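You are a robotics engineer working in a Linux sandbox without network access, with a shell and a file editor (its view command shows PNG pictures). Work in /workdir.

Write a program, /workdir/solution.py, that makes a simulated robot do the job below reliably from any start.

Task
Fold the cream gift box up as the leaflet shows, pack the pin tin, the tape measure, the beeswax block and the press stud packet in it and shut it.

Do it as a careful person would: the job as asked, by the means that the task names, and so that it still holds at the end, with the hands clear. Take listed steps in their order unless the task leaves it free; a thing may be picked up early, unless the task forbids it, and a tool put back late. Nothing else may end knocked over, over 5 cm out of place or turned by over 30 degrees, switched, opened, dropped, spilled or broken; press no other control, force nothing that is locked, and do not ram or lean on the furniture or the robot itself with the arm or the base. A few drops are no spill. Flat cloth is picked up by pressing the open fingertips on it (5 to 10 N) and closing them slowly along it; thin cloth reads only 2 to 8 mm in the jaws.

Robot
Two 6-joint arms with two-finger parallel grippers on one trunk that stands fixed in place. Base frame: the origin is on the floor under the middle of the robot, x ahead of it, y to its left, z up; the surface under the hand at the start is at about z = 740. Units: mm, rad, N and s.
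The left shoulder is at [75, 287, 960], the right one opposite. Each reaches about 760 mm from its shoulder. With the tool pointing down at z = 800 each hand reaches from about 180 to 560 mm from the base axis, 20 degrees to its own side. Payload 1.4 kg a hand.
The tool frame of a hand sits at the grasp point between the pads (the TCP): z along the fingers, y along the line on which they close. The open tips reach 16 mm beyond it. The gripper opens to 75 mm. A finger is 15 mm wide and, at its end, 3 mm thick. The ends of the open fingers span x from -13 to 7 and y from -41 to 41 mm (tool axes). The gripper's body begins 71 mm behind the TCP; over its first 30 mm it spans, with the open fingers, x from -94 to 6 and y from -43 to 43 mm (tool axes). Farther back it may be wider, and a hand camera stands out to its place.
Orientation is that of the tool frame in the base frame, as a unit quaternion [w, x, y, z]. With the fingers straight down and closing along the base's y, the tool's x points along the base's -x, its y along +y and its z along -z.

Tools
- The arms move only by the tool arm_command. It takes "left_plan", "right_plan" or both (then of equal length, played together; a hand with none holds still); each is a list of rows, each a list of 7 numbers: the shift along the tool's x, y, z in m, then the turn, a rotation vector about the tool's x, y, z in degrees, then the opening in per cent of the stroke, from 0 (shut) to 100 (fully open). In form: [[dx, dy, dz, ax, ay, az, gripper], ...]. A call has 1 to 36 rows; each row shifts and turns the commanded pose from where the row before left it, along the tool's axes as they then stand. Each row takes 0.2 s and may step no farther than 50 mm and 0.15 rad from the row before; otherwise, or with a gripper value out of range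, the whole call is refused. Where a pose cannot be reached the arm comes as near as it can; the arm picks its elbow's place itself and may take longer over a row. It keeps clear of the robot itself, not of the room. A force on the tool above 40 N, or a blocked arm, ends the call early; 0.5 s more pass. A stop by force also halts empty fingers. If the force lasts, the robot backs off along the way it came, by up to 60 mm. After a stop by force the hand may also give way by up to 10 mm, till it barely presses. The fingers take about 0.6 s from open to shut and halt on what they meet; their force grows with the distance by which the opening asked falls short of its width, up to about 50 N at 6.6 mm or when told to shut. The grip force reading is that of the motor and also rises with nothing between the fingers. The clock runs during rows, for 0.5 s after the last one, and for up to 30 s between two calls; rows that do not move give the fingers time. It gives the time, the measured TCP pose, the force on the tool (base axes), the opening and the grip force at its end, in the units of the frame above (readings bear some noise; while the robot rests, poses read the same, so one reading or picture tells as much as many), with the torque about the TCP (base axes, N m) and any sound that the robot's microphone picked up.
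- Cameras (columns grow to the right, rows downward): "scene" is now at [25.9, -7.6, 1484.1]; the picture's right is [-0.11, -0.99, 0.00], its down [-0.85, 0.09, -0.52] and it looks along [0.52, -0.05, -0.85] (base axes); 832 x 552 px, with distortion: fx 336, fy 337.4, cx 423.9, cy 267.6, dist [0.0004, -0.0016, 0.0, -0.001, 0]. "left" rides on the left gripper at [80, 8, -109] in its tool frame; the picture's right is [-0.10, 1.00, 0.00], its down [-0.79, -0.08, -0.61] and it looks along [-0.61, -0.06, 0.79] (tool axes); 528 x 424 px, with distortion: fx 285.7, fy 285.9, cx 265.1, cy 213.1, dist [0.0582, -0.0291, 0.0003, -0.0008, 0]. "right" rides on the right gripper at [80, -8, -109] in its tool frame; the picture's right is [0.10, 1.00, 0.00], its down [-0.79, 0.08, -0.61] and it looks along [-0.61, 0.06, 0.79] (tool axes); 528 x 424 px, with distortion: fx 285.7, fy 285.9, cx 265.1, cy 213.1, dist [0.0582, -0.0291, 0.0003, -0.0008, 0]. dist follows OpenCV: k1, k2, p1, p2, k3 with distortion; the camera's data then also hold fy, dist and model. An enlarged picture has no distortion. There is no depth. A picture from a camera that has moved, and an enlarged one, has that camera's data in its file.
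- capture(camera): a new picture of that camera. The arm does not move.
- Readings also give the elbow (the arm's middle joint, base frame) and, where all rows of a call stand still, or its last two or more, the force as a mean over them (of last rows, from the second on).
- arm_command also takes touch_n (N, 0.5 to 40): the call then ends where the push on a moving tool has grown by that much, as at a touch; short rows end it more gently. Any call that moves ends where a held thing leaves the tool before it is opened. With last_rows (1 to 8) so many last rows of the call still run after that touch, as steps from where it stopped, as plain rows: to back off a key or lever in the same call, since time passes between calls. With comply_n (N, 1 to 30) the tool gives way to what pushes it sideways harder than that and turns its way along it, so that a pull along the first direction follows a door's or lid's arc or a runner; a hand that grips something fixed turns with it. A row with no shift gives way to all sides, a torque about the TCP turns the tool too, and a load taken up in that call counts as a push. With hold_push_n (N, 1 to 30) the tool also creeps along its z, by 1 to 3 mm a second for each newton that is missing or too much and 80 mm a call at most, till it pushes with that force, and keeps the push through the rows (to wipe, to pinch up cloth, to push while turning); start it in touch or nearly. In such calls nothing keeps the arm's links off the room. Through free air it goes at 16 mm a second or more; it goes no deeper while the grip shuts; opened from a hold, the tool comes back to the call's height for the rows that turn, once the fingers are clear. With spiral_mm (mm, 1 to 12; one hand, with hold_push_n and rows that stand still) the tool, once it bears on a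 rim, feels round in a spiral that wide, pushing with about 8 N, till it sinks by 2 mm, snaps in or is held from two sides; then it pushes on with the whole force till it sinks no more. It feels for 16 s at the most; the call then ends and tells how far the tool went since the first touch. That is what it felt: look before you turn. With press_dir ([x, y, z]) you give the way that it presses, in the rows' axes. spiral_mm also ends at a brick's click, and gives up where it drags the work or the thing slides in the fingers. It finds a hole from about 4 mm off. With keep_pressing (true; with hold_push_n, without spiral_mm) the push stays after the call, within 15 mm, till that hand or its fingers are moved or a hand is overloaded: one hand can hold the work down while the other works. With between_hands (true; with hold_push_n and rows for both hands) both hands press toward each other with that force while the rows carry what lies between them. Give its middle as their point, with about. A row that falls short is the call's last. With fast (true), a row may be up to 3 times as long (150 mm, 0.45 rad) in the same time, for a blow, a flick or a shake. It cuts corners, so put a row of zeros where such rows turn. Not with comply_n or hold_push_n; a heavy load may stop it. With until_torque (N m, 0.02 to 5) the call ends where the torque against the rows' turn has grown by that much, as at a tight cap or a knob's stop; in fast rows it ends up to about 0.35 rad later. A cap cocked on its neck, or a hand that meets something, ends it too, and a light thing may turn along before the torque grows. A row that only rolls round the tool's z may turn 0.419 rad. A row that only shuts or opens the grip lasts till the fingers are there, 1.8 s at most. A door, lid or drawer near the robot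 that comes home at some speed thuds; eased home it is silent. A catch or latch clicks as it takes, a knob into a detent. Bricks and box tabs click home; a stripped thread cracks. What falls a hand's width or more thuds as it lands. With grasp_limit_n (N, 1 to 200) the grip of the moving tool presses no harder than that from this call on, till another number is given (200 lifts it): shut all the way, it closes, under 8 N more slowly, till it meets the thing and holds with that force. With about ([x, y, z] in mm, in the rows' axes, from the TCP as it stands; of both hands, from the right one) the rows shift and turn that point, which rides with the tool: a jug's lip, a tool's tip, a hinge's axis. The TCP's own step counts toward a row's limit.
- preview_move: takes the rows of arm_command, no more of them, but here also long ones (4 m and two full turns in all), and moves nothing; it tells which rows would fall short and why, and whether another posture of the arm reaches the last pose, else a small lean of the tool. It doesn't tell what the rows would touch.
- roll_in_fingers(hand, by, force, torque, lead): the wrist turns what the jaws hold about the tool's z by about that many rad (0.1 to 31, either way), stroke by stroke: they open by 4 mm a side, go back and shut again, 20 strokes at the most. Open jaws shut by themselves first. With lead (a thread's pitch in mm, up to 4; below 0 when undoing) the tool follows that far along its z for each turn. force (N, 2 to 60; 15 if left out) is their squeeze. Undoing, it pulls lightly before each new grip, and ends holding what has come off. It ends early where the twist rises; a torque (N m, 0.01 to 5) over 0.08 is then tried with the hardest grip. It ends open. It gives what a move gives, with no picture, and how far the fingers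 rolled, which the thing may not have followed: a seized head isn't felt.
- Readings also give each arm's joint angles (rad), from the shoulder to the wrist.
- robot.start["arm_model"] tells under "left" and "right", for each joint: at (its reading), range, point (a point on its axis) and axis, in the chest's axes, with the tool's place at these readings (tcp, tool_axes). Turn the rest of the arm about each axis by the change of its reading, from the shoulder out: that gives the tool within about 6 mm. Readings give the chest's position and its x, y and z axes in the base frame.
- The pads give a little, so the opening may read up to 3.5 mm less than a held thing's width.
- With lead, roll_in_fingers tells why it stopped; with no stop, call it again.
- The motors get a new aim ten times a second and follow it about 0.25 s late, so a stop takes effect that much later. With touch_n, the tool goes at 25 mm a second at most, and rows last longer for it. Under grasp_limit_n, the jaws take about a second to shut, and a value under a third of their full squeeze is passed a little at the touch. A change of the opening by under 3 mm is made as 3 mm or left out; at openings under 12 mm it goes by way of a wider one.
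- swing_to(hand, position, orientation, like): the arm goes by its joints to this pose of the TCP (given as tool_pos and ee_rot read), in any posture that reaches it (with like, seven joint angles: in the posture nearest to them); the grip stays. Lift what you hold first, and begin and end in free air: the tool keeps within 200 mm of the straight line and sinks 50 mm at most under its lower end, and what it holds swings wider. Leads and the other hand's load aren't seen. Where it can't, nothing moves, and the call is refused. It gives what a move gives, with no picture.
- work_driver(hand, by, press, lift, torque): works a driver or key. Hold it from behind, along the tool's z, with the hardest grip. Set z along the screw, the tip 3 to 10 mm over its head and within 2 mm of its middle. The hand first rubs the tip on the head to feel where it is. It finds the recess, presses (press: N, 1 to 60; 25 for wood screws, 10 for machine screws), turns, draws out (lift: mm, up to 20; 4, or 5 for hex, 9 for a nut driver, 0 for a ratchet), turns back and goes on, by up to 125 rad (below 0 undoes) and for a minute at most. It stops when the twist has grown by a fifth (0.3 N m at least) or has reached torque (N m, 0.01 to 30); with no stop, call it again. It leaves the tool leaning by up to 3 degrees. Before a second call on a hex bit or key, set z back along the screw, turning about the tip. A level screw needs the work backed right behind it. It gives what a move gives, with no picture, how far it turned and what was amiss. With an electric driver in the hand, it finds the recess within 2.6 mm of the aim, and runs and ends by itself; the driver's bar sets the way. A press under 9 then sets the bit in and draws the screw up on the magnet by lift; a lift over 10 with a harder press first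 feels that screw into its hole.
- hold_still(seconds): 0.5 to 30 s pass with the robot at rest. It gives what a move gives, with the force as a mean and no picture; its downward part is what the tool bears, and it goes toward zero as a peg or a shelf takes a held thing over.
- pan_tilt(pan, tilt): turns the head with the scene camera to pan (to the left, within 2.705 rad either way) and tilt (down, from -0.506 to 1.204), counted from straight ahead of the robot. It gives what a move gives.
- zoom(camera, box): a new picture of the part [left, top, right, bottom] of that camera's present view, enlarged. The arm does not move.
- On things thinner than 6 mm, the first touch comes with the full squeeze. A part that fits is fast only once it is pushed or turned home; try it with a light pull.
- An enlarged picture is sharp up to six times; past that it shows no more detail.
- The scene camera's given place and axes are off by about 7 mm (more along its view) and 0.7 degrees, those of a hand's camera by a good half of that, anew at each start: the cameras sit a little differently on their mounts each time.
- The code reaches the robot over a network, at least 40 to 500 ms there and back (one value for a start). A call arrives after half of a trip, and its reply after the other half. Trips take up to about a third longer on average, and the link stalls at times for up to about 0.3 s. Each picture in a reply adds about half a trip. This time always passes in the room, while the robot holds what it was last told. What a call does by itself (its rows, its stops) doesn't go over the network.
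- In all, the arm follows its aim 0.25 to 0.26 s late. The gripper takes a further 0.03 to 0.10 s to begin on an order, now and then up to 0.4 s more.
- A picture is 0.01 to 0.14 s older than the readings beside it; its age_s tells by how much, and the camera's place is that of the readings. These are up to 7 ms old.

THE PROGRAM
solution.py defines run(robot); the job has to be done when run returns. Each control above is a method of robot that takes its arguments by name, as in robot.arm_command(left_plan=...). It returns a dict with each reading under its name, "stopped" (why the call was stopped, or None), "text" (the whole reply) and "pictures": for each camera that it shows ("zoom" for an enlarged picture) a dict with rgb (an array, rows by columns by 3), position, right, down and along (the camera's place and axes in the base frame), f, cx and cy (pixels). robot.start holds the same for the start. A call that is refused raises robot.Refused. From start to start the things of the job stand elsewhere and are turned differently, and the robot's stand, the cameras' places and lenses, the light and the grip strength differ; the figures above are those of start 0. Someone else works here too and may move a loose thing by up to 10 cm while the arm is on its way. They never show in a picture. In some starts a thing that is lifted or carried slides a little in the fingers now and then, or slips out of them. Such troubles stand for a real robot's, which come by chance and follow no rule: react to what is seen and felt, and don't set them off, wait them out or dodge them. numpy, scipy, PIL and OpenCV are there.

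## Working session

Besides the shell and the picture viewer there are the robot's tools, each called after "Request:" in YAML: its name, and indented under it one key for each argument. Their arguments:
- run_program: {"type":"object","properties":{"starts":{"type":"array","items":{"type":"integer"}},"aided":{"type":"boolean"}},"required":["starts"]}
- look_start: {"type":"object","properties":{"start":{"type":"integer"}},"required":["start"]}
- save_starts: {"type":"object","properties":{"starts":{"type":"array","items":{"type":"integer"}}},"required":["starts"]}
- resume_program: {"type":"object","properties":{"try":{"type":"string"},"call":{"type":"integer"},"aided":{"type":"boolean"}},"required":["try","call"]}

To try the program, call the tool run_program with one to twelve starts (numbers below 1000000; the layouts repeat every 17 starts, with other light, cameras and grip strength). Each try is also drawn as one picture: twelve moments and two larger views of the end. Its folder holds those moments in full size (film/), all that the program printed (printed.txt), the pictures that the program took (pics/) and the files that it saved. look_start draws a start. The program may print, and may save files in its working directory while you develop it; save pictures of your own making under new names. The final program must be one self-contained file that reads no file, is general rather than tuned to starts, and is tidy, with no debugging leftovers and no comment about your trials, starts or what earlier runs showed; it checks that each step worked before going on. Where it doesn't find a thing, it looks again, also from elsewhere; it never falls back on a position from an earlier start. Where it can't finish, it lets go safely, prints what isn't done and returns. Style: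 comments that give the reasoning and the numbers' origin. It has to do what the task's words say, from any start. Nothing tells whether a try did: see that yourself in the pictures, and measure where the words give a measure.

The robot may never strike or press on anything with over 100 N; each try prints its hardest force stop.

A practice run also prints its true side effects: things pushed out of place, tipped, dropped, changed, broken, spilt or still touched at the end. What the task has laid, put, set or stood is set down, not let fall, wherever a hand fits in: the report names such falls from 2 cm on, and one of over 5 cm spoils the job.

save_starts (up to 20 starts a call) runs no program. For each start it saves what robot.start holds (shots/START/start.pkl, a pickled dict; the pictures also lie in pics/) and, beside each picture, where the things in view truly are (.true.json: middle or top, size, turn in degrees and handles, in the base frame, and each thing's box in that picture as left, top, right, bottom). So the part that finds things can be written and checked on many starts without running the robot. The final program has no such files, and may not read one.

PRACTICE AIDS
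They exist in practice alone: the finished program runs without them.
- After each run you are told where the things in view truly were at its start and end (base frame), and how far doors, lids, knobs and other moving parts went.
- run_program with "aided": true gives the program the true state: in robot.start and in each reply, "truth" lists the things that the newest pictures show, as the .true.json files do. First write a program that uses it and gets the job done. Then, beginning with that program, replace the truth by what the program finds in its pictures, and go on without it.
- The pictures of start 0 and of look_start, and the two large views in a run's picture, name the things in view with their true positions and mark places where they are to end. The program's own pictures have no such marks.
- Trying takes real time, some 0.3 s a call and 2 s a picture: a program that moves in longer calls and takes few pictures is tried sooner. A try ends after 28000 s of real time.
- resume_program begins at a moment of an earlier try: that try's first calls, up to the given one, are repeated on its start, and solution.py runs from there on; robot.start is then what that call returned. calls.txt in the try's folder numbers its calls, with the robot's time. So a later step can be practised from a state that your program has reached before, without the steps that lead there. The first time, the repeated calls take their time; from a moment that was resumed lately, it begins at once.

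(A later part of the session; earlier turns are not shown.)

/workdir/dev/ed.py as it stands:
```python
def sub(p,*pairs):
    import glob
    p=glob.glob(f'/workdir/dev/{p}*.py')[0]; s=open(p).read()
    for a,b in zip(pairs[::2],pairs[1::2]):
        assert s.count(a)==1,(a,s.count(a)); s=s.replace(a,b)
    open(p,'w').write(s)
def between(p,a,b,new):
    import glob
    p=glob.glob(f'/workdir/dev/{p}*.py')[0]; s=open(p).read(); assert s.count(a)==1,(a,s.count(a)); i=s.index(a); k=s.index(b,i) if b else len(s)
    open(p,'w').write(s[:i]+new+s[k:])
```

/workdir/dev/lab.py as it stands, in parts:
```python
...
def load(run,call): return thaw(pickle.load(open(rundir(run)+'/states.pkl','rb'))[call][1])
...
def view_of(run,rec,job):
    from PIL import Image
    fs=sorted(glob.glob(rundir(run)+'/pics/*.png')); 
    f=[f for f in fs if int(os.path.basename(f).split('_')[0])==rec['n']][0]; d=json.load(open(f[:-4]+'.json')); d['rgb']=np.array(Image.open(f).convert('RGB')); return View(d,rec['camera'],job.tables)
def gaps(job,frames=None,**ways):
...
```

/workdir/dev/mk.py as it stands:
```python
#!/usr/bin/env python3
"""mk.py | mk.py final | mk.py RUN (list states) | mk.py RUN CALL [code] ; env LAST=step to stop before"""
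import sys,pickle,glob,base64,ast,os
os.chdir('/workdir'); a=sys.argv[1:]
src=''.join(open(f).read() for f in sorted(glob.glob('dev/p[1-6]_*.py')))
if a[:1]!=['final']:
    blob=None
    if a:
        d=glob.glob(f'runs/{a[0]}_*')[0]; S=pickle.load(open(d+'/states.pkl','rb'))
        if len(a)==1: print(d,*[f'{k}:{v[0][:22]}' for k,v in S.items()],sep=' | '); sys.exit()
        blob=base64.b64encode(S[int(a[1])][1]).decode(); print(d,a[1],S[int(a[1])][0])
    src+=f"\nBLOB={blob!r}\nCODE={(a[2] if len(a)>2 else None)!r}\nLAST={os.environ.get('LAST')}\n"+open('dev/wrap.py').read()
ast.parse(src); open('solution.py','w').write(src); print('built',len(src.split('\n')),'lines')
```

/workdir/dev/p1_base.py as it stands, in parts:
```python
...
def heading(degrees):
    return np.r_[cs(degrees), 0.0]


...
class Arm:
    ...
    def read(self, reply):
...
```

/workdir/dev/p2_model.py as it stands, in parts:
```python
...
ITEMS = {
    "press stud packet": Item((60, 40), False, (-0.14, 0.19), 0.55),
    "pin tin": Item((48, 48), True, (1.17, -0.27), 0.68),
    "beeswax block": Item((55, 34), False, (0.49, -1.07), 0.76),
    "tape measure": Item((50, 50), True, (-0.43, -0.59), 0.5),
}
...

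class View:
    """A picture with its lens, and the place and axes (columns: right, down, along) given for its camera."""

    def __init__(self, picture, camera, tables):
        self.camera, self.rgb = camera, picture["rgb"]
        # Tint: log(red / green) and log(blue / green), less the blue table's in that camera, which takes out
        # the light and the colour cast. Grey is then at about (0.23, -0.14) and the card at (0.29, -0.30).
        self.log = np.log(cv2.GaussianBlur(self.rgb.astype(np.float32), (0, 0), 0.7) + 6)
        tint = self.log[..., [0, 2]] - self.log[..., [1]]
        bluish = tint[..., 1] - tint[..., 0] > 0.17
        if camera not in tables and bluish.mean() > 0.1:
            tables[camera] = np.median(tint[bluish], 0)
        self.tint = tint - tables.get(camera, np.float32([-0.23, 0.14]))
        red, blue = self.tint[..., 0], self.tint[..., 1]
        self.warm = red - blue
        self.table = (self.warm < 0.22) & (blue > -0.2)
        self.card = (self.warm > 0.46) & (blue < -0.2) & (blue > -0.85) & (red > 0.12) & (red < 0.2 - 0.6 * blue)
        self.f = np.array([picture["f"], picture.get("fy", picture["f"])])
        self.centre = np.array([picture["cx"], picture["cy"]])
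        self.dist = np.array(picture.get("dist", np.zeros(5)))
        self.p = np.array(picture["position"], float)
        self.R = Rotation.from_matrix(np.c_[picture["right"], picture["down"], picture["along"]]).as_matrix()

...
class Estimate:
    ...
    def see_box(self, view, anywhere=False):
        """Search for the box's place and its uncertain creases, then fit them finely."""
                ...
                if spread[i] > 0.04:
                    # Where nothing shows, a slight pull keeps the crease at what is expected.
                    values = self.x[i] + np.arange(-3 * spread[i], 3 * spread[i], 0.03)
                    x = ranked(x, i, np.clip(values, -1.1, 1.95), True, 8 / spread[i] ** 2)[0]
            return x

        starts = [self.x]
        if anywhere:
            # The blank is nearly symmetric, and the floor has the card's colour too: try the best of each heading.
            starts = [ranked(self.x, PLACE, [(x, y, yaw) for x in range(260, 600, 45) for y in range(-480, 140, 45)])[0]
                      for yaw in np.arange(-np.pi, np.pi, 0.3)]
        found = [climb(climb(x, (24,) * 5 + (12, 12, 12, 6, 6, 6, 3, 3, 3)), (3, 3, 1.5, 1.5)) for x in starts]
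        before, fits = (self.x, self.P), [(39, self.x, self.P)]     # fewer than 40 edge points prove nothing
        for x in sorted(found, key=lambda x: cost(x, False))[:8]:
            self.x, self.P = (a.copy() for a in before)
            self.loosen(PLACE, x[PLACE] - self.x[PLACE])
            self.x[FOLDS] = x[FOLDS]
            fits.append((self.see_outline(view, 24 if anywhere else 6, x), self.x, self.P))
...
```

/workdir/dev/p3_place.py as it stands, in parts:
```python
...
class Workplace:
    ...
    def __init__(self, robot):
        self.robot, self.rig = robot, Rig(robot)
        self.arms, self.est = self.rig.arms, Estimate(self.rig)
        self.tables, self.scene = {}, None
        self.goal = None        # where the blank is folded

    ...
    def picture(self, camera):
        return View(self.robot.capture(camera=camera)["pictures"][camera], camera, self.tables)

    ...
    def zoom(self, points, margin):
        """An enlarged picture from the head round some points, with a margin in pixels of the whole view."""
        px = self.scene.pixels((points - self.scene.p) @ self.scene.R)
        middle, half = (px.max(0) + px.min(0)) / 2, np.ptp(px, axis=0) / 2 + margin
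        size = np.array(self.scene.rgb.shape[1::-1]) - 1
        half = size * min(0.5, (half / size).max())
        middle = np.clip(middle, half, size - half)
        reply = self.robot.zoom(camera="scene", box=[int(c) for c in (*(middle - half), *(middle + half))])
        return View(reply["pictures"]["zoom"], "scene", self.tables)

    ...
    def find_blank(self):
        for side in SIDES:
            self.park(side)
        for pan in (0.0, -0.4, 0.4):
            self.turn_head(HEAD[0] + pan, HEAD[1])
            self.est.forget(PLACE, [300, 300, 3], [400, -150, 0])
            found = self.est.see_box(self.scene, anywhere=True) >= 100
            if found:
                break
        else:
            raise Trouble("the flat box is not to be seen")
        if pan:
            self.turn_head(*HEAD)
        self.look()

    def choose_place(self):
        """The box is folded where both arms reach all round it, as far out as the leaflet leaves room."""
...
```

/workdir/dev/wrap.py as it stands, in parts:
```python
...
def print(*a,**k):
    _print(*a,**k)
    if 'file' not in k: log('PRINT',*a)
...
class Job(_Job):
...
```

View /workdir/m1.png

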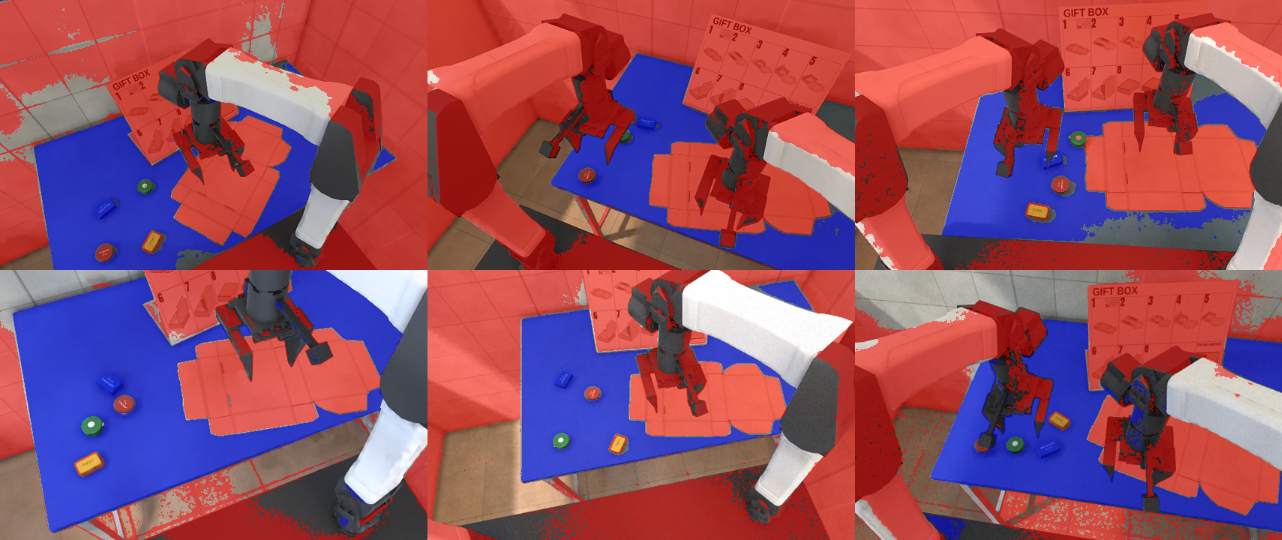

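```bash
cd /workdir; python3 - <<'E'
exec(open('/workdir/dev/ed.py').read())
between('p2','class View:','        self.f = np.array','''def table_colour(rgb):
    """The log colour of the blue table, which is the bluest large thing in a picture."""
    log = np.log(cv2.GaussianBlur(rgb.astype(np.float32), (0, 0), 2) + 6).reshape(-1, 3)
    log = log[log[:, 2] > np.percentile(log[:, 2], 25)]     # dark pixels have no telling colour
    blueness = log[:, 2] - log[:, 0]
    return np.median(log[blueness > np.percentile(blueness, 95) - 0.15], 0)


class View:
    """A picture with its lens, and the place and axes (columns: right, down, along) given for its camera."""

    def __init__(self, picture, camera, table):
        self.camera, self.rgb = camera, picture["rgb"]
        # Tint: log(red / green) and log(blue / green), less the table's in that camera, which takes out the
        # light and the colour cast. Grey is then at about (0.23, -0.14) and the card at (0.29, -0.30).
        self.log = np.log(cv2.GaussianBlur(self.rgb.astype(np.float32), (0, 0), 0.7) + 6)
        red, green, blue = np.moveaxis(self.log - table, -1, 0)
        red, blue = red - green, blue - green
        self.tint, self.warm = np.dstack([red, blue]), red - blue
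        self.table = (self.warm < 0.22) & (blue > -0.2)
        self.card = ((self.warm > 0.46) & (blue < -0.2) & (blue > -0.85) & (red > 0.12) & (red < 0.2 - 0.6 * blue)
                     & (green > -0.45))
''')
sub('p3',"        self.tables, self.scene = {}, None\n","""        self.tables = {camera: table_colour(picture["rgb"]) for camera, picture in robot.start["pictures"].items()}
        self.scene = None       # the head camera's whole view
""","[camera], camera, self.tables)","[camera], camera, self.tables[camera])",'"scene", self.tables)','"scene", self.tables["scene"])',
"""            found = self.est.see_box(self.scene, anywhere=True) >= 100
""","""            # Walls and floor can have the card's colour too, so only what the table surrounds counts.
            table = cv2.findNonZero(cv2.morphologyEx(np.uint8(self.scene.table), cv2.MORPH_OPEN, np.ones((15, 15))))
            if table is not None:
                self.scene.card &= cv2.fillPoly(np.zeros(self.scene.card.shape), [cv2.convexHull(table)], 1) > 0
            found = self.est.see_box(self.scene, anywhere=True) >= 150
""")
sub('p2',"            # The blank is nearly symmetric, and the floor has the card's colour too: try the best of each heading.\n","            # The blank is nearly symmetric, so the best place for every heading is followed up.\n")
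sub('lab',"View(d,rec['camera'],job.tables)","View(d,rec['camera'],job.tables[rec['camera']])")
E
cat > /tmp/f3.py <<'E'
exec(open('/workdir/dev/lab.py').read())
import time; np.set_printoptions(precision=2)
for s in range(17):
    st=pickle.load(open(f'/workdir/shots/{s}/start.pkl','rb')); T=[t for t in json.load(open(f'/workdir/shots/{s}/pics/000_scene.true.json'))['things'] if t['name']=='cream gift box']
    class R: start=st
    j=Job(R); v=View(st['pictures']['scene'],'scene',j.tables['scene']); j.zoom=lambda *a:v; j.park=j.look=lambda *a:None; j.turn_head=lambda *a:setattr(j,'scene',v)
    try: j.find_blank()
    except Trouble as e: print(e)
    j.choose_place()
    print(s,(j.place*[1,1,57.3]-[(*t['centre'][:2],t['yaw']%360-180) for t in T][0]).round(),j.goal[0],*[np.r_[np.exp(t[1]).round(),t[0]-t[1],t[2]-t[1]] for t in j.tables.values()])
E
python3 /tmp/f3.py
```

```text
0 [-0.  2. -1.] 380.0 [119.    -0.22   0.17] [124.    -0.21   0.17] [131.    -0.22   0.17]
1 [10.  7.  0.] 360.0 [104.    -0.24   0.19] [132.    -0.25   0.22] [125.    -0.3    0.22]
2 [  4. -10.   0.] 360.0 [150.    -0.24   0.13] [122.    -0.24   0.15] [126.    -0.23   0.12]
3 [ 5.  3. -0.] 390.0 [154.    -0.25   0.13] [156.    -0.25   0.13] [191.    -0.24   0.14]
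4 [11.  1.  0.] 390.0 [121.    -0.26   0.22] [137.    -0.26   0.2 ] [164.    -0.25   0.21]
5 [6. 3. 0.] 390.0 [111.    -0.22   0.09] [117.    -0.2    0.08] [99.   -0.28  0.22]
6 [ 6.  3. -1.] 390.0 [141.    -0.17   0.11] [118.    -0.17   0.09] [218.    -0.14   0.09]
7 [7. 8. 0.] 390.0 [102.    -0.23   0.17] [134.    -0.25   0.2 ] [129.    -0.25   0.2 ]
8 [ 0.  1. -1.] 360.0 [141.    -0.22   0.18] [129.    -0.21   0.16] [167.    -0.22   0.17]
9 [ 8. 10.  0.] 360.0 [108.    -0.18   0.13] [109.    -0.18   0.11] [177.    -0.13   0.08]
10 [-2.  3. -0.] 390.0 [100.    -0.2    0.13] [134.    -0.16   0.13] [173.    -0.19   0.18]
11 [7. 7. 1.] 360.0 [90.   -0.15  0.05] [101.    -0.18   0.08] [131.    -0.19   0.13]
12 [13.  3. -0.] 390.0 [115.    -0.14   0.05] [108.    -0.17   0.12] [141.    -0.19   0.14]
13 [-1.  2. -0.] 370.0 [114.    -0.19   0.13] [129.    -0.21   0.14] [132.    -0.19   0.14]
14 [15. -3.  0.] 390.0 [131.    -0.25   0.21] [121.    -0.2    0.17] [155.    -0.24   0.18]
15 [ 8. 11.  0.] 390.0 [141.    -0.18   0.1 ] [152.    -0.18   0.07] [175.    -0.15   0.09]
16 [ 5. -6. -0.] 390.0 [99.   -0.21  0.17] [114.    -0.23   0.19] [122.    -0.22   0.16]
```

```bash
cd /workdir; cat > dev/lg.sh <<'E'
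#!/bin/bash
# lg.sh RUN [from to] : brief log (steps, looks, texts) or the calls from..to
f=$(ls /workdir/runs/$1*/log.txt)
if [ -z "$2" ]; then grep -E "^(==|--|PRINT|   LOOK|   ITEMS|    find_item)|heard|reach|meet|blocked|force|Error" $f | grep -vE "^   LOOK [^:]*$" | cut -c1-${W:-170}
else awk -v a=$2 -v b=$3 '$1+0>0{n=$1+0} n>=a&&n<=b' $f | grep -vE "^[0-9]+ [0-9]+ [a-z_]+ (zoom|capture) *$" | sed 's/ f w/ w/g; s/\[ */[/g; s/  */ /g' | cut -c1-${W:-170}; fi
E
chmod +x dev/lg.sh; dev/mk.py
```

```text
built 1854 lines
```

Request:
run_program:
  starts: [1]
  aided: true

```text
start 1: the program ran to its end; ended at 1471 s after 660 calls; force stops 0; side effects: none; picture: runs/067_start1/film.png
truly, at the start (base frame, mm): cream gift box middle [390.0, -72.0, 741.0], turned -171.0 degrees; pin tin middle [363.0, 257.0, 749.0], turned -130.0 degrees; cream gift box inside top [390.0, -73.0, 742.0], turned -171.0 degrees; tape measure middle [277.0, 201.0, 750.0], turned 71.0 degrees; beeswax block middle [636.0, 234.0, 749.0], turned 78.0 degrees; press stud packet middle [453.0, 190.0, 749.0], turned 133.0 degrees; cream gift box right front ear middle [251.0, 14.0, 741.0], turned to -0.0 degrees (shut 90.0, open 0.0); cream gift box right side middle [268.0, -91.0, 741.0], turned to 0.0 degrees (shut 90.0, open 0.0); cream gift box front wall middle [373.0, 34.0, 741.0], turned to -0.0 degrees (shut 90.0, open 0.0); cream gift box inner wall middle [364.0, 93.0, 741.0], turned to -0.0 degrees (shut 90.0, open 0.0); cream gift box wall top middle [368.0, 64.0, 741.0], turned to -0.0 degrees (shut 90.0, open 0.0); cream gift box right back ear middle [285.0, -196.0, 741.0], turned to 0.0 degrees (shut 90.0, open 0.0); cream gift box back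 wall middle [407.0, -177.0, 741.0], turned to -0.0 degrees (shut 90.0, open 0.0); cream gift box left front ear middle [495.0, 53.0, 741.0], turned to -0.0 degrees (shut 90.0, open 0.0); cream gift box left side middle [512.0, -52.0, 741.0], turned to 0.0 degrees (shut 90.0, open 0.0); cream gift box right lid wing middle [311.0, -301.0, 741.0], turned to 0.0 degrees (shut 90.0, open 0.0)
truly, at the end (base frame, mm): cream gift box middle [352.0, -62.0, 741.0], turned 173.0 degrees; pin tin middle [363.0, 257.0, 749.0], turned -130.0 degrees; cream gift box inside top [351.0, -64.0, 742.0], turned 173.0 degrees; tape measure middle [277.0, 201.0, 750.0], turned 71.0 degrees; beeswax block middle [636.0, 234.0, 749.0], turned 78.0 degrees; press stud packet middle [386.0, -108.0, 751.0], turned 83.0 degrees; cream gift box lid flap middle [319.0, -331.0, 849.0], turned to 60.6 degrees (shut 90.0, open 0.0); cream gift box lid middle [328.0, -259.0, 796.0], turned to -4.7 degrees (shut 90.0, open 0.0); cream gift box right lid wing middle [235.0, -243.0, 818.0], turned to 86.7 degrees (shut 90.0, open 0.0); cream gift box left lid wing middle [420.0, -266.0, 818.0], turned to 91.3 degrees (shut 90.0, open 0.0); cream gift box back wall middle [339.0, -166.0, 754.0], turned to 27.7 degrees (shut 90.0, open 0.0); cream gift box right back ear middle [275.0, -134.0, 769.0], turned to 84.5 degrees (shut 90.0, open 0.0); cream gift box left back ear middle [409.0, -150.0, 768.0], turned to 85.3 degrees (shut 90.0, open 0.0); cream gift box wall top middle [361.0, 15.0, 796.0], turned to 87.7 degrees (shut 90.0, open 0.0); cream gift box front wall middle [361.0, 17.0, 769.0], turned to 89.5 degrees (shut 90.0, open 0.0); cream gift box inner wall middle [360.0, 12.0, 769.0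], turned to 91.5 degrees (shut 90.0, open 0.0)
truly, parts that move: cream gift box right front ear turns from 90 (shut) to 0 (open) degrees: -0 at the start, -75.1 to 161.5 on the way, 89.6 at the end; cream gift box right side turns from 90 (shut) to 0 (open) degrees: 0 at the start, 0 to 162.2 on the way, 89.1 at the end; cream gift box front wall turns from 90 (shut) to 0 (open) degrees: -0 at the start, -8.2 to 90.5 on the way, 89.5 at the end; cream gift box inner wall turns from 90 (shut) to 0 (open) degrees: -0 at the start, -0 to 106.8 on the way, 91.5 at the end; cream gift box wall top turns from 90 (shut) to 0 (open) degrees: -0 at the start, -0 to 102.6 on the way, 87.7 at the end; cream gift box right back ear turns from 90 (shut) to 0 (open) degrees: 0 at the start, -75.7 to 154.5 on the way, 84.5 at the end; cream gift box back wall turns from 90 (shut) to 0 (open) degrees: -0 at the start, -8.1 to 90.3 on the way, 27.7 at the end; cream gift box left front ear turns from 90 (shut) to 0 (open) degrees: -0 at the start, -38 to 160.7 on the way, 89.6 at the end
Trying to fold up the far side wall: stopped in row 2 (left hand): the arm was blocked (hand on something outside); the commanded pose is now the measured one
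Trying to fold up the far side wall: stopped in row 2 (left hand): the arm was blocked (hand on something outside); the commanded pose is now the measured one
Trying to pack the four things: the left hand cannot reach [440. -20. 970.]
Trying to pack the four things: the left hand cannot reach [440. -20. 970.]
Trying to pack the four things: the left hand cannot reach [440. -20. 970.]
Not done: pack the four things; shut the lid
calls 660 t 1471 cpu 43
```

```bash
cd /workdir; dev/lg.sh 067
```

```text
== STEP 0 find the flat box (call 0, cpu 1)
== STEP 1 calibrate the arms (call 5, cpu 5)
== STEP 2 choose the place of work (call 29, cpu 8)
== STEP 3 clear the place of work (call 30, cpu 8)
   ITEMS press[463 189]135 s0.50 d[10. -1.] pin[375 257]0 s0.72 d[12.  0.] beeswax[645 233]78 s0.80 d[ 9. -1.] tape[285 197]0 s0.72 d[ 8. -4.]
== STEP 4 slide the box there (call 31, cpu 9)
== STEP 5 calibrate the arms there (call 45, cpu 10)
== STEP 6 fold up the near side wall (call 68, cpu 12)
-- lift_wall near (call 78)
   LOOK [ 388.8 -109.5    9.5] d[10.8 -1.5  0.5] near:20>17/20 nbe:25>25/28
-- push_wall near 156 (call 108)
   LOOK [ 395.  -110.5   11.2] d[11.  -1.5  0.2] near:73>65/66 nfe:-30>-1/-1 nbe:-30>-5/8
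-- push_wall near 162 (call 139)
   LOOK [ 395.1 -110.7   11.3] d[11.1 -0.7  0.3] near:95>96/97 nfe:-30>-42/-43 nbe:-30>-43/-43
== STEP 7 fold up the far side wall (call 156, cpu 15)
-- lift_wall far (call 165)
   LOOK [ 395.1 -112.    10.6] d[11.1 -1.   0.6] far:23>23/24 ffe:25>34/35
-- push_wall far 156 (call 193)
215 486 push_wall  L[60 19 42] e[20.2 -0.4  3.4] f[-6.5 -0.  -6. ] w44.5  far=96 front=-3 rim=2 stops so far: 1 stopped in row 2 (left hand): the arm was blocked (hand on
<run_path>.Trouble: stopped in row 2 (left hand): the arm was blocked (hand on something outside); the commanded pose is now the measured one
PRINT Trying to fold up the far side wall: stopped in row 2 (left hand): the arm was blocked (hand on something outside); the commanded pose is now the measured one
-- stand_back (call 215)
== STEP 7 fold up the far side wall (call 223, cpu 17)
   LOOK [ 385.8 -110.7   14.3] d[10.8 -0.7  0.3] far:23>23/57
   LOOK [ 385.8 -110.6   14.3] d[10.8 -0.6  0.3] far:23>23/57
   LOOK [ 385.6 -110.8   14.3] d[10.6 -0.8  0.3] far:23>23/57
-- push_wall far 156 (call 233)
256 559 push_wall  L[57 26 32] e[24.7  6.2 -5.9] f[-5.2 -0.  -7.4] w43.7  far=96 ffe=30 front=-2 rim=1 stops so far: 2 stopped in row 2 (left hand): the arm was blocked (
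<run_path>.Trouble: stopped in row 2 (left hand): the arm was blocked (hand on something outside); the commanded pose is now the measured one
PRINT Trying to fold up the far side wall: stopped in row 2 (left hand): the arm was blocked (hand on something outside); the commanded pose is now the measured one
-- stand_back (call 256)
== STEP 7 fold up the far side wall (call 264, cpu 18)
   LOOK [ 372.2 -111.7   19.4] d[11.2 -0.7  0.4] far:23>23/57
   LOOK [ 372.  -111.7   19.4] d[11.  -0.7  0.4] far:23>23/57
   LOOK [ 372.  -111.8   19.4] d[11.  -0.8  0.4] far:23>23/57
-- push_wall far 156 (call 274)
   LOOK [ 364.3 -112.5   21.8] d[10.3 -1.5 -0.2] far:78>93/91 ffe:-30>-8/-6 fbe:-30>-19/-19
== STEP 8 fold in the near back ear (call 307, cpu 20)
-- fold_ear right near back ear 159 0 (call 343)
   LOOK [ 387.7 -108.8   13.5] d[10.7 -1.8  0.5] nbe:88>84/84
== STEP 9 fold in the far back ear (call 365, cpu 22)
-- fold_ear right far back ear 159 0 (call 365)
   LOOK [ 387.6 -109.    13.5] d[10.6 -1.   0.5] fbe:88>85/85 nbe:84>84/84
== STEP 10 fold in the near front ear (call 387, cpu 23)
   LOOK [ 387.8 -108.9   13.5] d[10.8 -0.9  0.5] nbe:84>85/84
   LOOK [ 387.8 -108.9   13.5] d[10.8 -0.9  0.5] nbe:85>85/84
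   LOOK [ 387.7 -108.9   13.5] d[10.7 -0.9  0.5] nbe:85>85/84
-- fold_ear left near front ear 159 0 (call 399)
   LOOK [ 388.1 -108.9   13.3] d[11.1 -0.9  0.3] nfe:88>89/88 nbe:85>83/84
== STEP 11 fold in the far front ear (call 421, cpu 25)
-- fold_ear left far front ear 159 0 (call 421)
   LOOK [ 387.9 -109.    13.4] d[10.9 -1.   0.4] ffe:88>91/88 nfe:89>87/88 nbe:83>84/84
== STEP 12 fold up the front wall (call 443, cpu 26)
   LOOK [ 387.2 -109.4   13.5] d[10.2 -1.4  0.5] front:30>40/38 ffe:91>86/88 nfe:87>84/88 nbe:84>89/84
== STEP 13 roll the inner wall over and lock its tabs (call 468, cpu 27)
-- roll_inner_wall (call 468)
-- lock_tabs (call 494)
500 1096 lock_tabs  L[ 1 79  4] e[ 1.2  2.2 -7.7] f[  0.   0. -10.] w6.6  inner=92 rim=88 heard: click, click stops so far: 2
   LOOK [ 387.9 -109.4   13.2] d[10.9 -1.4  0.2] nbe:89>87/84
== STEP 14 fold up the back wall with the lid (call 508, cpu 28)
   LOOK [ 388.  -109.4   13.2] d[11.  -1.4  0.2] nbe:87>85/84
   LOOK [ 388.5 -109.6   13.4] d[10.5 -1.6  0.4] nbe:85>85/84
   LOOK [ 362.7 -111.4  -12. ] d[11.7 -1.4  0. ] nbe:85>84/84
   LOOK [ 366.9 -112.7  -11.1] d[11.9 -1.7 -0.1] back:30>36/90 lid:6>5/5 nbe:84>99/86
== STEP 15 fold in the lid's near wing (call 537, cpu 30)
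-- bend near wing 0 (call 537)
   LOOK [361.  -51.5  16.3] d[10.  -1.5  0.3] tilt1.0 nbe:99>87/86
   LOOK [366.2 -49.8  -6.1] d[11.2 -0.8  0.9] tilt1.0 back:36>30/33 flap:-0>-0/-10 nbe:87>89/86 nw:89>95/87
== STEP 16 fold in the lid's far wing (call 555, cpu 32)
-- bend far wing 0 (call 555)
   LOOK [365.3  -3.2 -30.4] d[13.3  4.8  1.6] back:30>30/37 flap:-0>-0/-10 nbe:89>80/86 nw:95>88/87
   LOOK [368.7 -10.  -30.1] d[12.7 -1.   1.9] tilt1.0 back:30>31/39 lid:5>4/-5 flap:-0>-0/-12 fw:89>89/91 nbe:80>84/86 nw:88>94/87
== STEP 17 fold in the lid's flap (call 570, cpu 33)
-- bend flap 0 (call 570)
   LOOK [356.5 -74.  -11.3] d[10.5 -2.  -0.3] tilt1.0 lid:4>4/-5 flap:-0>-0/-12 nbe:84>94/85 nw:94>90/87
   LOOK [365.6 -68.3  -8.2] d[10.6 -2.3 -0.2] tilt1.0 lid:4>4/-5 flap:-0>-0/-12 nbe:94>82/85 nw:90>89/87
   LOOK [366.  -66.1  -6.4] d[13.  -1.1  0.6] tilt1.0 back:30>24/32 lid:4>4/-5 flap:-0>-0/-12 nbe:82>96/85 nw:89>94/87
-- bend flap 4 (call 590)
   LOOK [364.1 -63.1  -6.1] d[13.1 -1.1  0.9] tilt1.0 back:24>22/29 lid:4>4/-4 flap:61>58/61 nbe:96>87/85 nw:94>89/87
== STEP 18 let go of the tray (call 600, cpu 36)
== STEP 19 pack the four things (call 604, cpu 36)
   LOOK [362.1 -63.9  -6.6] d[10.1 -1.9  0.4] back:22>22/28 lid:4>4/-5 nbe:87>86/84 nw:89>87/87
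   ITEMS press[465 189]135 s0.50 d[12. -1.] pin[375 257]0 s0.72 d[12.  0.] beeswax[645 233]78 s0.80 d[ 9. -1.] tape[287 197]0 s0.71 d[10. -4.]
-- pick press stud packet (call 606)
    find_item [462 195] 132 s0.72
-- put (call 618)
   LOOK [362.2 -64.1  -6.6] d[10.2 -2.1  0.4] back:22>22/28 lid:4>4/-5 nbe:86>83/84 nw:87>88/87
   ITEMS press[462 195]132 s0.72 d[ 76. 303.] pin[375 257]0 s0.72 d[12.  0.] beeswax[645 233]78 s0.80 d[ 9. -1.] tape[287 197]0 s0.71 d[10. -4.]
    raise Trouble(f"the {self.side} hand cannot reach {np.round(way.p)}")
<run_path>.Trouble: the left hand cannot reach [440. -20. 970.]
PRINT Trying to pack the four things: the left hand cannot reach [440. -20. 970.]
-- stand_back (call 637)
== STEP 19 pack the four things (call 642, cpu 39)
   LOOK [362.2 -64.   -6.6] d[10.2 -2.   0.4] back:22>22/28 lid:4>3/-5 nbe:83>82/84 nw:88>88/87
   ITEMS press[462 195]132 s0.72 d[ 76. 303.] pin[375 257]0 s0.72 d[12.  0.] beeswax[645 233]78 s0.80 d[ 9. -1.] tape[287 197]0 s0.71 d[10. -4.]
    raise Trouble(f"the {self.side} hand cannot reach {np.round(way.p)}")
<run_path>.Trouble: the left hand cannot reach [440. -20. 970.]
PRINT Trying to pack the four things: the left hand cannot reach [440. -20. 970.]
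-- stand_back (call 646)
== STEP 19 pack the four things (call 651, cpu 41)
   LOOK [362.2 -64.   -6.6] d[10.2 -2.   0.4] back:22>22/28 lid:3>3/-5 nbe:82>82/84 nw:88>88/87
   ITEMS press[462 195]132 s0.72 d[ 76. 303.] pin[375 257]0 s0.72 d[12.  0.] beeswax[645 233]78 s0.80 d[ 9. -1.] tape[287 197]0 s0.71 d[10. -4.]
    raise Trouble(f"the {self.side} hand cannot reach {np.round(way.p)}")
<run_path>.Trouble: the left hand cannot reach [440. -20. 970.]
PRINT Trying to pack the four things: the left hand cannot reach [440. -20. 970.]
-- stand_back (call 655)
PRINT Not done: pack the four things; shut the lid
```

```bash
cd /workdir; dev/lg.sh 067 99 106; dev/lg.sh 067 184 191; dev/lg.sh 067 518 599 | grep -v LOOK | W=150 cut -c1-150; ls runs/067*/pics | tail -22 | tr '\n' ' '
```

```text
99 210 scoop R[-126 -88 30] e[0.2 -3.2 -3.5] w60.1 nbe=27
100 213 lift_wall R[-129 -91 25] e[-0.4 -0.3 -0.6] w16.0 nbe=48 near=1
101 214 lift_wall R[-129 -95 21] e[-0.2 0.6 -0.8] w16.0 nbe=42
102 216 lift_wall R[-129 -96 20] e[-0. -0.3 -1.1] w1.2 nbe=48
103 221 lift_wall R[-104 -96 37] e[0.6 -0.1 -0.7] w1.2 near=46
104 223 lift_wall R[-120 -97 30] e[0.1 -0.7 -0.9] w1.2 near=20
105 225 lift_wall R[-120 -97 29] e[-0.1 -0.6 -1.3] w24.2 nbe=36
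106 227 lift_wall R[-113 -125 113] e[0.8 1. -0.4] w24.2 nbe=28
184 427 scoop L[128 88 31] e[0.4 2.2 -4.3] w60.1 ffe=28
185 430 lift_wall L[132 90 34] e[3.1 -0.7 8.1] w16.0 ffe=58 far=2
186 432 lift_wall L[132 93 31] e[2.5 -2.7 9.7] w16.0 ffe=52
187 434 lift_wall L[133 98 26] e[3.8 1.9 4.8] w1.2 ffe=48
188 438 lift_wall L[98 99 45] e[-0.9 1.5 -0.5] w1.2 ffe=50 far=52
189 440 lift_wall L[120 99 38] e[0.4 1.2 -0.7] w1.2 ffe=49 far=24
190 442 lift_wall L[120 98 38] e[0.8 0.7 -0.6] w24.2 ffe=38
191 445 lift_wall L[113 126 127] e[2.7 -1.5 5.4] w24.2 ffe=35
518 1137 move_tray L[9 75 19] e[-0.8 -0.5 1.3] w5.9 stops so far: 2
519 1138 move_tray L[10 74 19] e[-0.4 -0.7 1.4] w5.9 stops so far: 2
520 1140 move_tray L[10 74 19] e[-0.4 -0.6 1.3] w5.9 stops so far: 2
522 1144 raise_lid R[4 -330 118] e[3.6 -0.7 0.1] w74.9 stops so far: 2
523 1146 raise_lid R[0 -322 36] e[0.2 0.5 1.9] w74.9 stops so far: 2
524 1147 raise_lid R[2 -323 35] e[2.1 -0.7 0.7] w74.9 stops so far: 2
525 1148 raise_lid R[2 -323 35] e[1.6 -0.8 0.3] w74.9 stops so far: 2
526 1150 raise_lid R[0 -323 33] e[-0. -0.8 -1.8] w74.9 stops so far: 2
527 1152 raise_lid L[2 86 19] e[-0.2 4.4 1. ] w5.9 lid=-1 stops so far: 2
528 1154 raise_lid R[0 -277 40] e[-0.4 0.1 3.2] w74.9 stops so far: 2
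529 1157 raise_lid L[6 81 17] e[4. 1.3 -0.6] f[0. 0. -12.] w5.9 lid=4 stops so far: 2
530 1165 raise_lid R[-4 -51 251] e[-4. 2. -1.8] f[-0. 0.8 -0.1] w74.9 flap=2 far=90 near=89 lid=17 stops so far: 2
531 1167 raise_lid R[-3 -9 243] e[-2.5 2.6 -5.7] f[0. 0.8 -0.2] w74.9 lid=16 back=89 stops so far: 2
532 1173 raise_lid hold_still lid=15 back=90 stops so far: 2
533 1178 raise_lid R[-2 -220 177] e[-1.5 3.1 -3.1] w74.9 flap=1 lid=5 stops so far: 2
534 1180 raise_lid R[-24 -272 219] e[-0.5 1.1 -3.1] w74.9 fbe=87 nbe=86 stops so far: 2
535 1182 raise_lid L[5 79 21] e[2.8 0.1 2.9] w5.9 stops so far: 2
536 1185 park R[14 -372 217] e[-0.8 1.2 -3.1] w74.9 stops so far: 2
== STEP 15 fold in the lid's near wing (call 537, cpu 30)
-- bend near wing 0 (call 537)
538 1190 move_tray L[-48 133 19] e[3.7 1.6 1.5] w5.9 back=36 stops so far: 2
539 1192 move_tray L[-48 134 19] e[3.1 2.6 0.9] w5.9 stops so far: 2
540 1193 move_tray L[-50 133 19] e[2. 1.3 1. ] w5.9 stops so far: 2
541 1194 move_tray L[-49 133 19] e[2.1 1.1 1.1] w5.9 stops so far: 2
543 1199 bend R[-147 -249 140] e[-0.1 -0.3 -2.3] w44.1 stops so far: 2
544 1201 bend R[-129 -213 114] e[-0.8 1.3 2.5] w44.1 stops so far: 2
545 1202 bend R[-128 -212 110] e[0.1 2.2 -1.5] w44.1 stops so far: 2
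546 1204 bend R[-128 -212 110] e[0.4 1.8 -1.6] w44.1 stops so far: 2
547 1205 bend R[-127 -216 111] e[1.3 -1.6 -0.8] w44.1 stops so far: 2
548 1207 bend R[-126 -216 112] e[1.5 -1.9 0. ] w1.2 nw=-2 stops so far: 2
549 1215 bend L[37 73 19] e[3.4 -0. 0.7] w5.9 R[-145 -189 91] e[-4.9 -0.1 -1.5] w1.2 nw=155 flap=-22 lid=3 stops so far: 2
550 1231 bend hold_still stops so far: 2
551 1235 bend R[-94 -191 141] e[-0.7 -0.9 2.4] w1.2 nw=87 flap=-10 lid=2 stops so far: 2
552 1237 bend R[-93 -192 140] e[0.5 -1.5 2. ] w24.2 lid=3 stops so far: 2
553 1239 bend R[-93 -214 186] e[0.9 -1.5 2.9] w24.2 stops so far: 2
554 1242 park R[-21 -433 220] e[-2.2 -0.6 0.4] w74.5 nbe=86 back=33 stops so far: 2
== STEP 16 fold in the lid's far wing (call 555, cpu 32)
-- bend far wing 0 (call 555)
556 1247 move_tray L[28 111 18] e[0.8 0.2 0. ] w5.9 back=37 stops so far: 2
558 1251 bend R[121 -267 124] e[-2.7 -0.5 -1.9] w43.7 lid=4 stops so far: 2
559 1254 bend R[126 -228 96] e[-1.5 -1.8 -1.8] w43.7 stops so far: 2
560 1255 bend R[129 -226 101] e[2.2 -0.6 3.2] w43.7 stops so far: 2
561 1256 bend R[127 -226 96] e[0.2 -0.2 -1.3] w43.7 stops so far: 2
562 1258 bend R[126 -226 97] e[-0.6 0.1 -1. ] w43.7 stops so far: 2
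563 1260 bend R[126 -221 103] e[-0.6 4.9 5.1] w1.2 front=90 fw=2 lid=-15 stops so far: 2
564 1268 bend L[8 72 19] e[4.8 0.5 1.2] w5.9 R[63 -152 159] e[2.6 1.4 -1.3] w1.2 front=90 fw=157 flap=-25 lid=2 stops so far: 2
565 1284 bend hold_still stops so far: 2
566 1288 bend R[98 -202 134] e[4.8 4.3 8.2] w1.2 fw=91 flap=-12 lid=-16 stops so far: 2
567 1290 bend R[95 -203 129] e[1.6 3.2 3.1] w24.2 lid=-5 stops so far: 2
568 1292 bend R[94 -247 155] e[1.5 1.5 3.3] w24.2 stops so far: 2
569 1297 park R[186 -445 222] e[1.5 -0.3 2.2] w74.9 nbe=86 back=39 stops so far: 2
== STEP 17 fold in the lid's flap (call 570, cpu 33)
-- bend flap 0 (call 570)
571 1301 move_tray L[0 17 19] e[4. 1.2 1.1] w5.9 fbe=86 nbe=85 back=32 stops so far: 2
572 1303 move_tray L[-1 15 20] e[2.6 -0.4 1.8] w5.9 stops so far: 2
573 1304 move_tray L[-2 15 20] e[1.7 -1.1 1.9] w5.9 stops so far: 2
574 1306 move_tray L[-3 15 20] e[1.1 -0.9 1.7] w5.9 stops so far: 2
576 1309 move_tray L[6 83 19] e[2.7 -4. 1.4] w5.9 stops so far: 2
577 1311 move_tray L[6 87 19] e[2.4 0.1 0.9] w5.9 stops so far: 2
578 1312 move_tray L[5 88 19] e[1.3 1.1 0.9] w5.9 stops so far: 2
579 1313 move_tray L[5 88 19] e[1.1 1.2 1. ] w5.9 stops so far: 2
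581 1318 bend R[-24 -310 156] e[-0.1 -1. 0.5] w44.1 stops so far: 2
582 1320 bend R[2 -273 132] e[2.1 -0.2 1.7] w44.1 stops so far: 2
583 1321 bend R[-1 -271 131] e[-0.9 1.7 0.7] w44.1 stops so far: 2
584 1323 bend R[1 -273 131] e[1.3 -0.6 1.1] w44.1 stops so far: 2
585 1324 bend R[0 -273 130] e[-0.1 -0.4 -0.4] w44.1 stops so far: 2
586 1327 bend R[-1 -273 129] e[-1.2 -0.2 -1.1] w0.0 stops so far: 2
587 1328 bend R[-1 -273 129] e[-1.3 -0.3 -1.1] w24.2 stops so far: 2
588 1330 bend R[-24 -311 155] e[-0.3 -1.9 -0.3] w24.2 stops so far: 2
589 1333 park R[-7 -415 221] e[-0.5 1.6 0.7] w74.9 stops so far: 2
-- bend flap 4 (call 590)
591 1338 bend R[-25 -326 128] e[-1.6 -1.2 -0.2] w44.1 stops so far: 2
592 1340 bend R[-2 -287 106] e[-2.2 -0.7 -1.4] w44.1 stops so far: 2
593 1342 bend R[0 -286 107] e[0. -0.2 -0.4] w44.1 stops so far: 2
594 1344 bend R[0 -286 109] e[0.3 0.3 0.9] w1.2 flap=-1 lid=-4 stops so far: 2
595 1352 bend L[-1 83 21] e[-3.8 5.3 2.6] w5.9 R[0 -222 130] e[0.4 4. -2.1] w1.2 flap=117 lid=-1 stops so far: 2
596 1356 bend R[1 -264 122] e[0.6 -1. 1.1] w1.2 flap=64 lid=-4 stops so far: 2
597 1357 bend R[1 -262 123] e[0.8 1.2 1.3] w24.2 flap=61 stops so far: 2
598 1359 bend R[-25 -262 166] e[-1.6 2.3 0.3] w24.2 stops so far: 2
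599 1362 park R[-20 -419 219] e[-1.1 -0.5 -0.8] w74.9 back=29 stops so far: 2
667_zoom.json 667_zoom.png 672_left.json 672_left.png 696_zoom.json 696_zoom.png 697_zoom.json 697_zoom.png 699_left.json 699_left.png 705_zoom.json 705_zoom.png 706_zoom.json 706_zoom.png 708_left.json 708_left.png 714_zoom.json 714_zoom.png 715_zoom.json 715_zoom.png 717_left.json 717_left.png 
```

```bash
cd /workdir; dev/lg.sh 067 606 637 | cut -c1-130; d=$(ls -d runs/067*); ls $d/pics/6[0-3]*.png | tr '\n' ' '
```

```text
 ITEMS press[465 189]135 s0.50 d[12. -1.] pin[375 257]0 s0.72 d[12. 0.] beeswax[645 233]78 s0.80 d[9. -1.] tape[287 197]0 s0.71 d[
-- pick press stud packet (call 606)
607 1377 pick L[65 261 77] e[-8.3 -2.5 -7.7] w74.9 stops so far: 2
608 1379 pick L[74 264 85] e[1.1 1.2 0.4] w74.9 stops so far: 2
609 1380 pick L[74 265 86] e[0.5 1.5 0.6] w74.9 stops so far: 2
610 1382 pick L[73 265 86] e[-0.2 1.5 0.6] w74.9 stops so far: 2
 find_item [462 195] 132 s0.72
612 1384 pick L[62 268 26] e[-7.1 -0.7 -5.6] w59.7 stops so far: 2
613 1386 pick L[70 269 30] e[0.2 0.3 -2.1] w59.7 stops so far: 2
614 1387 pick L[68 269 31] e[-1.7 0.7 -1.3] w59.7 stops so far: 2
615 1388 pick L[69 271 32] e[-1. 2.3 0.2] w59.7 stops so far: 2
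616 1391 pick L[68 271 8] e[-1.2 2.3 1.5] w59.7 stops so far: 2
617 1394 pick L[68 271 7] e[-1.3 2.5 1.1] w39.4 stops so far: 2
618 1396 pick L[71 271 33] e[1. 2.4 -1. ] w39.4 stops so far: 2
-- put (call 618)
619 1400 put L[40 124 36] e[1.2 -1.2 1.9] w39.4 stops so far: 2
620 1401 put L[42 122 79] e[3.3 -2.6 2.9] w39.4 stops so far: 2
621 1404 put L[39 -30 79] e[0.3 1.1 2.8] w39.4 stops so far: 2
622 1405 put L[40 -30 77] e[0.7 0.6 1.3] w39.4 stops so far: 2
623 1406 put L[37 -30 75] e[-1.8 0.7 -0.7] w39.4 stops so far: 2
624 1408 put L[38 -31 74] e[-1.4 -0.1 -2.1] w39.4 stops so far: 2
625 1410 put L[37 -31 21] e[-2.3 -0.4 -0.4] w39.4 stops so far: 2
626 1412 put L[37 -31 20] e[-2.3 -0.5 -1.3] w39.4 stops so far: 2
627 1413 put L[38 -33 21] e[-0.5 -2.1 -0.3] w39.4 stops so far: 2
628 1414 put L[37 -32 22] e[-1.5 -1.4 0.5] w39.4 stops so far: 2
629 1417 put L[38 -32 11] e[-1.2 -1. 6.3] w39.4 stops so far: 2
630 1418 put L[38 -32 11] e[1.4 0.9 0.7] w39.4 stops so far: 2
631 1420 put L[38 -32 11] e[1.4 0.9 0.8] w49.1 stops so far: 2
632 1422 put L[38 -32 111] e[1.7 1.6 0.8] w49.1 stops so far: 2
633 1427 park L[-82 440 218] e[0.9 2.9 -2.3] w74.9 stops so far: 2
 LOOK [362.2 -64.1 -6.6] d[10.2 -2.1 0.4] back:22>22/28 lid:4>4/-5 nbe:86>83/84 nw:87>88/87
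636 1432 see_items L[41 321 228] e[-0.2 0.1 -1.7] w74.9 stops so far: 2
 ITEMS press[462 195]132 s0.72 d[76. 303.] pin[375 257]0 s0.72 d[12. 0.] beeswax[645 233]78 s0.80 d[9. -1.] tape[287 197]0 s0.71 d
Traceback (most recent call last):
 File "solution.py", line 964, in see_items
 self.go("left", Way(p, tool(self.arms["left"].radial(p)[0], 15 + (x - 440) / 6), 75, NO_PUSH), rest=2)
 ~~~~~~~^^^^^^^^^^^^^^^^^^^^^^^^^^^^^^^^^^^^^^^^^^^^^^^^^^^^^^^^^^^^^^^^^^^^^^^^^^^^^^^^^^^^^^^^^^^^^^^
 File "solution.py", line 791, in go
 self.rig.move(**{side: list(ways)}, **options)
 ~~~~~~~~~~~~~^^^^^^^^^^^^^^^^^^^^^^^^^^^^^^^^^
 File "solution.py", line 224, in move
 plans = {side: arms[side].commands(t) for side, t in tracks.items()}
 ~~~~~~~~~~~~~~~~~~~^^^
 File "solution.py", line 181, in commands
 raise Trouble(f"the {self.side} hand cannot reach {np.round(way.p)}")
<run_path>.Trouble: the left hand cannot reach [440. -20. 970.]

PRINT Trying to pack the four things: the left hand cannot reach [440. -20. 970.]
-- stand_back (call 637)
runs/067_start1/pics/601_zoom.png runs/067_start1/pics/614_zoom.png runs/067_start1/pics/616_zoom.png runs/067_start1/pics/630_zoom.png runs/067_start1/pics/635_zoom.png 
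```

```bash
cd /workdir; ls; ls dev; wc -l dev/p*.py
```

```text
dev
log.pkl
m1.png
m2.png
old
pics
runs
shots
solution.py
start0
states.pkl
coll.py
dbg.py
dry.py
ed.py
geo.py
lab.py
lg.sh
mk.py
mont.py
p1_base.py
p2_model.py
p3_place.py
p4_items.py
p5_fold.py
p6_run.py
t0.py
topview.py
v1.py
wrap.py
x1.py
x2.py
x3.py
x4.py
x5.py
x6.py
  290 dev/p1_base.py
  422 dev/p2_model.py
  223 dev/p3_place.py
  201 dev/p4_items.py
  542 dev/p5_fold.py
   60 dev/p6_run.py
 1738 total
```

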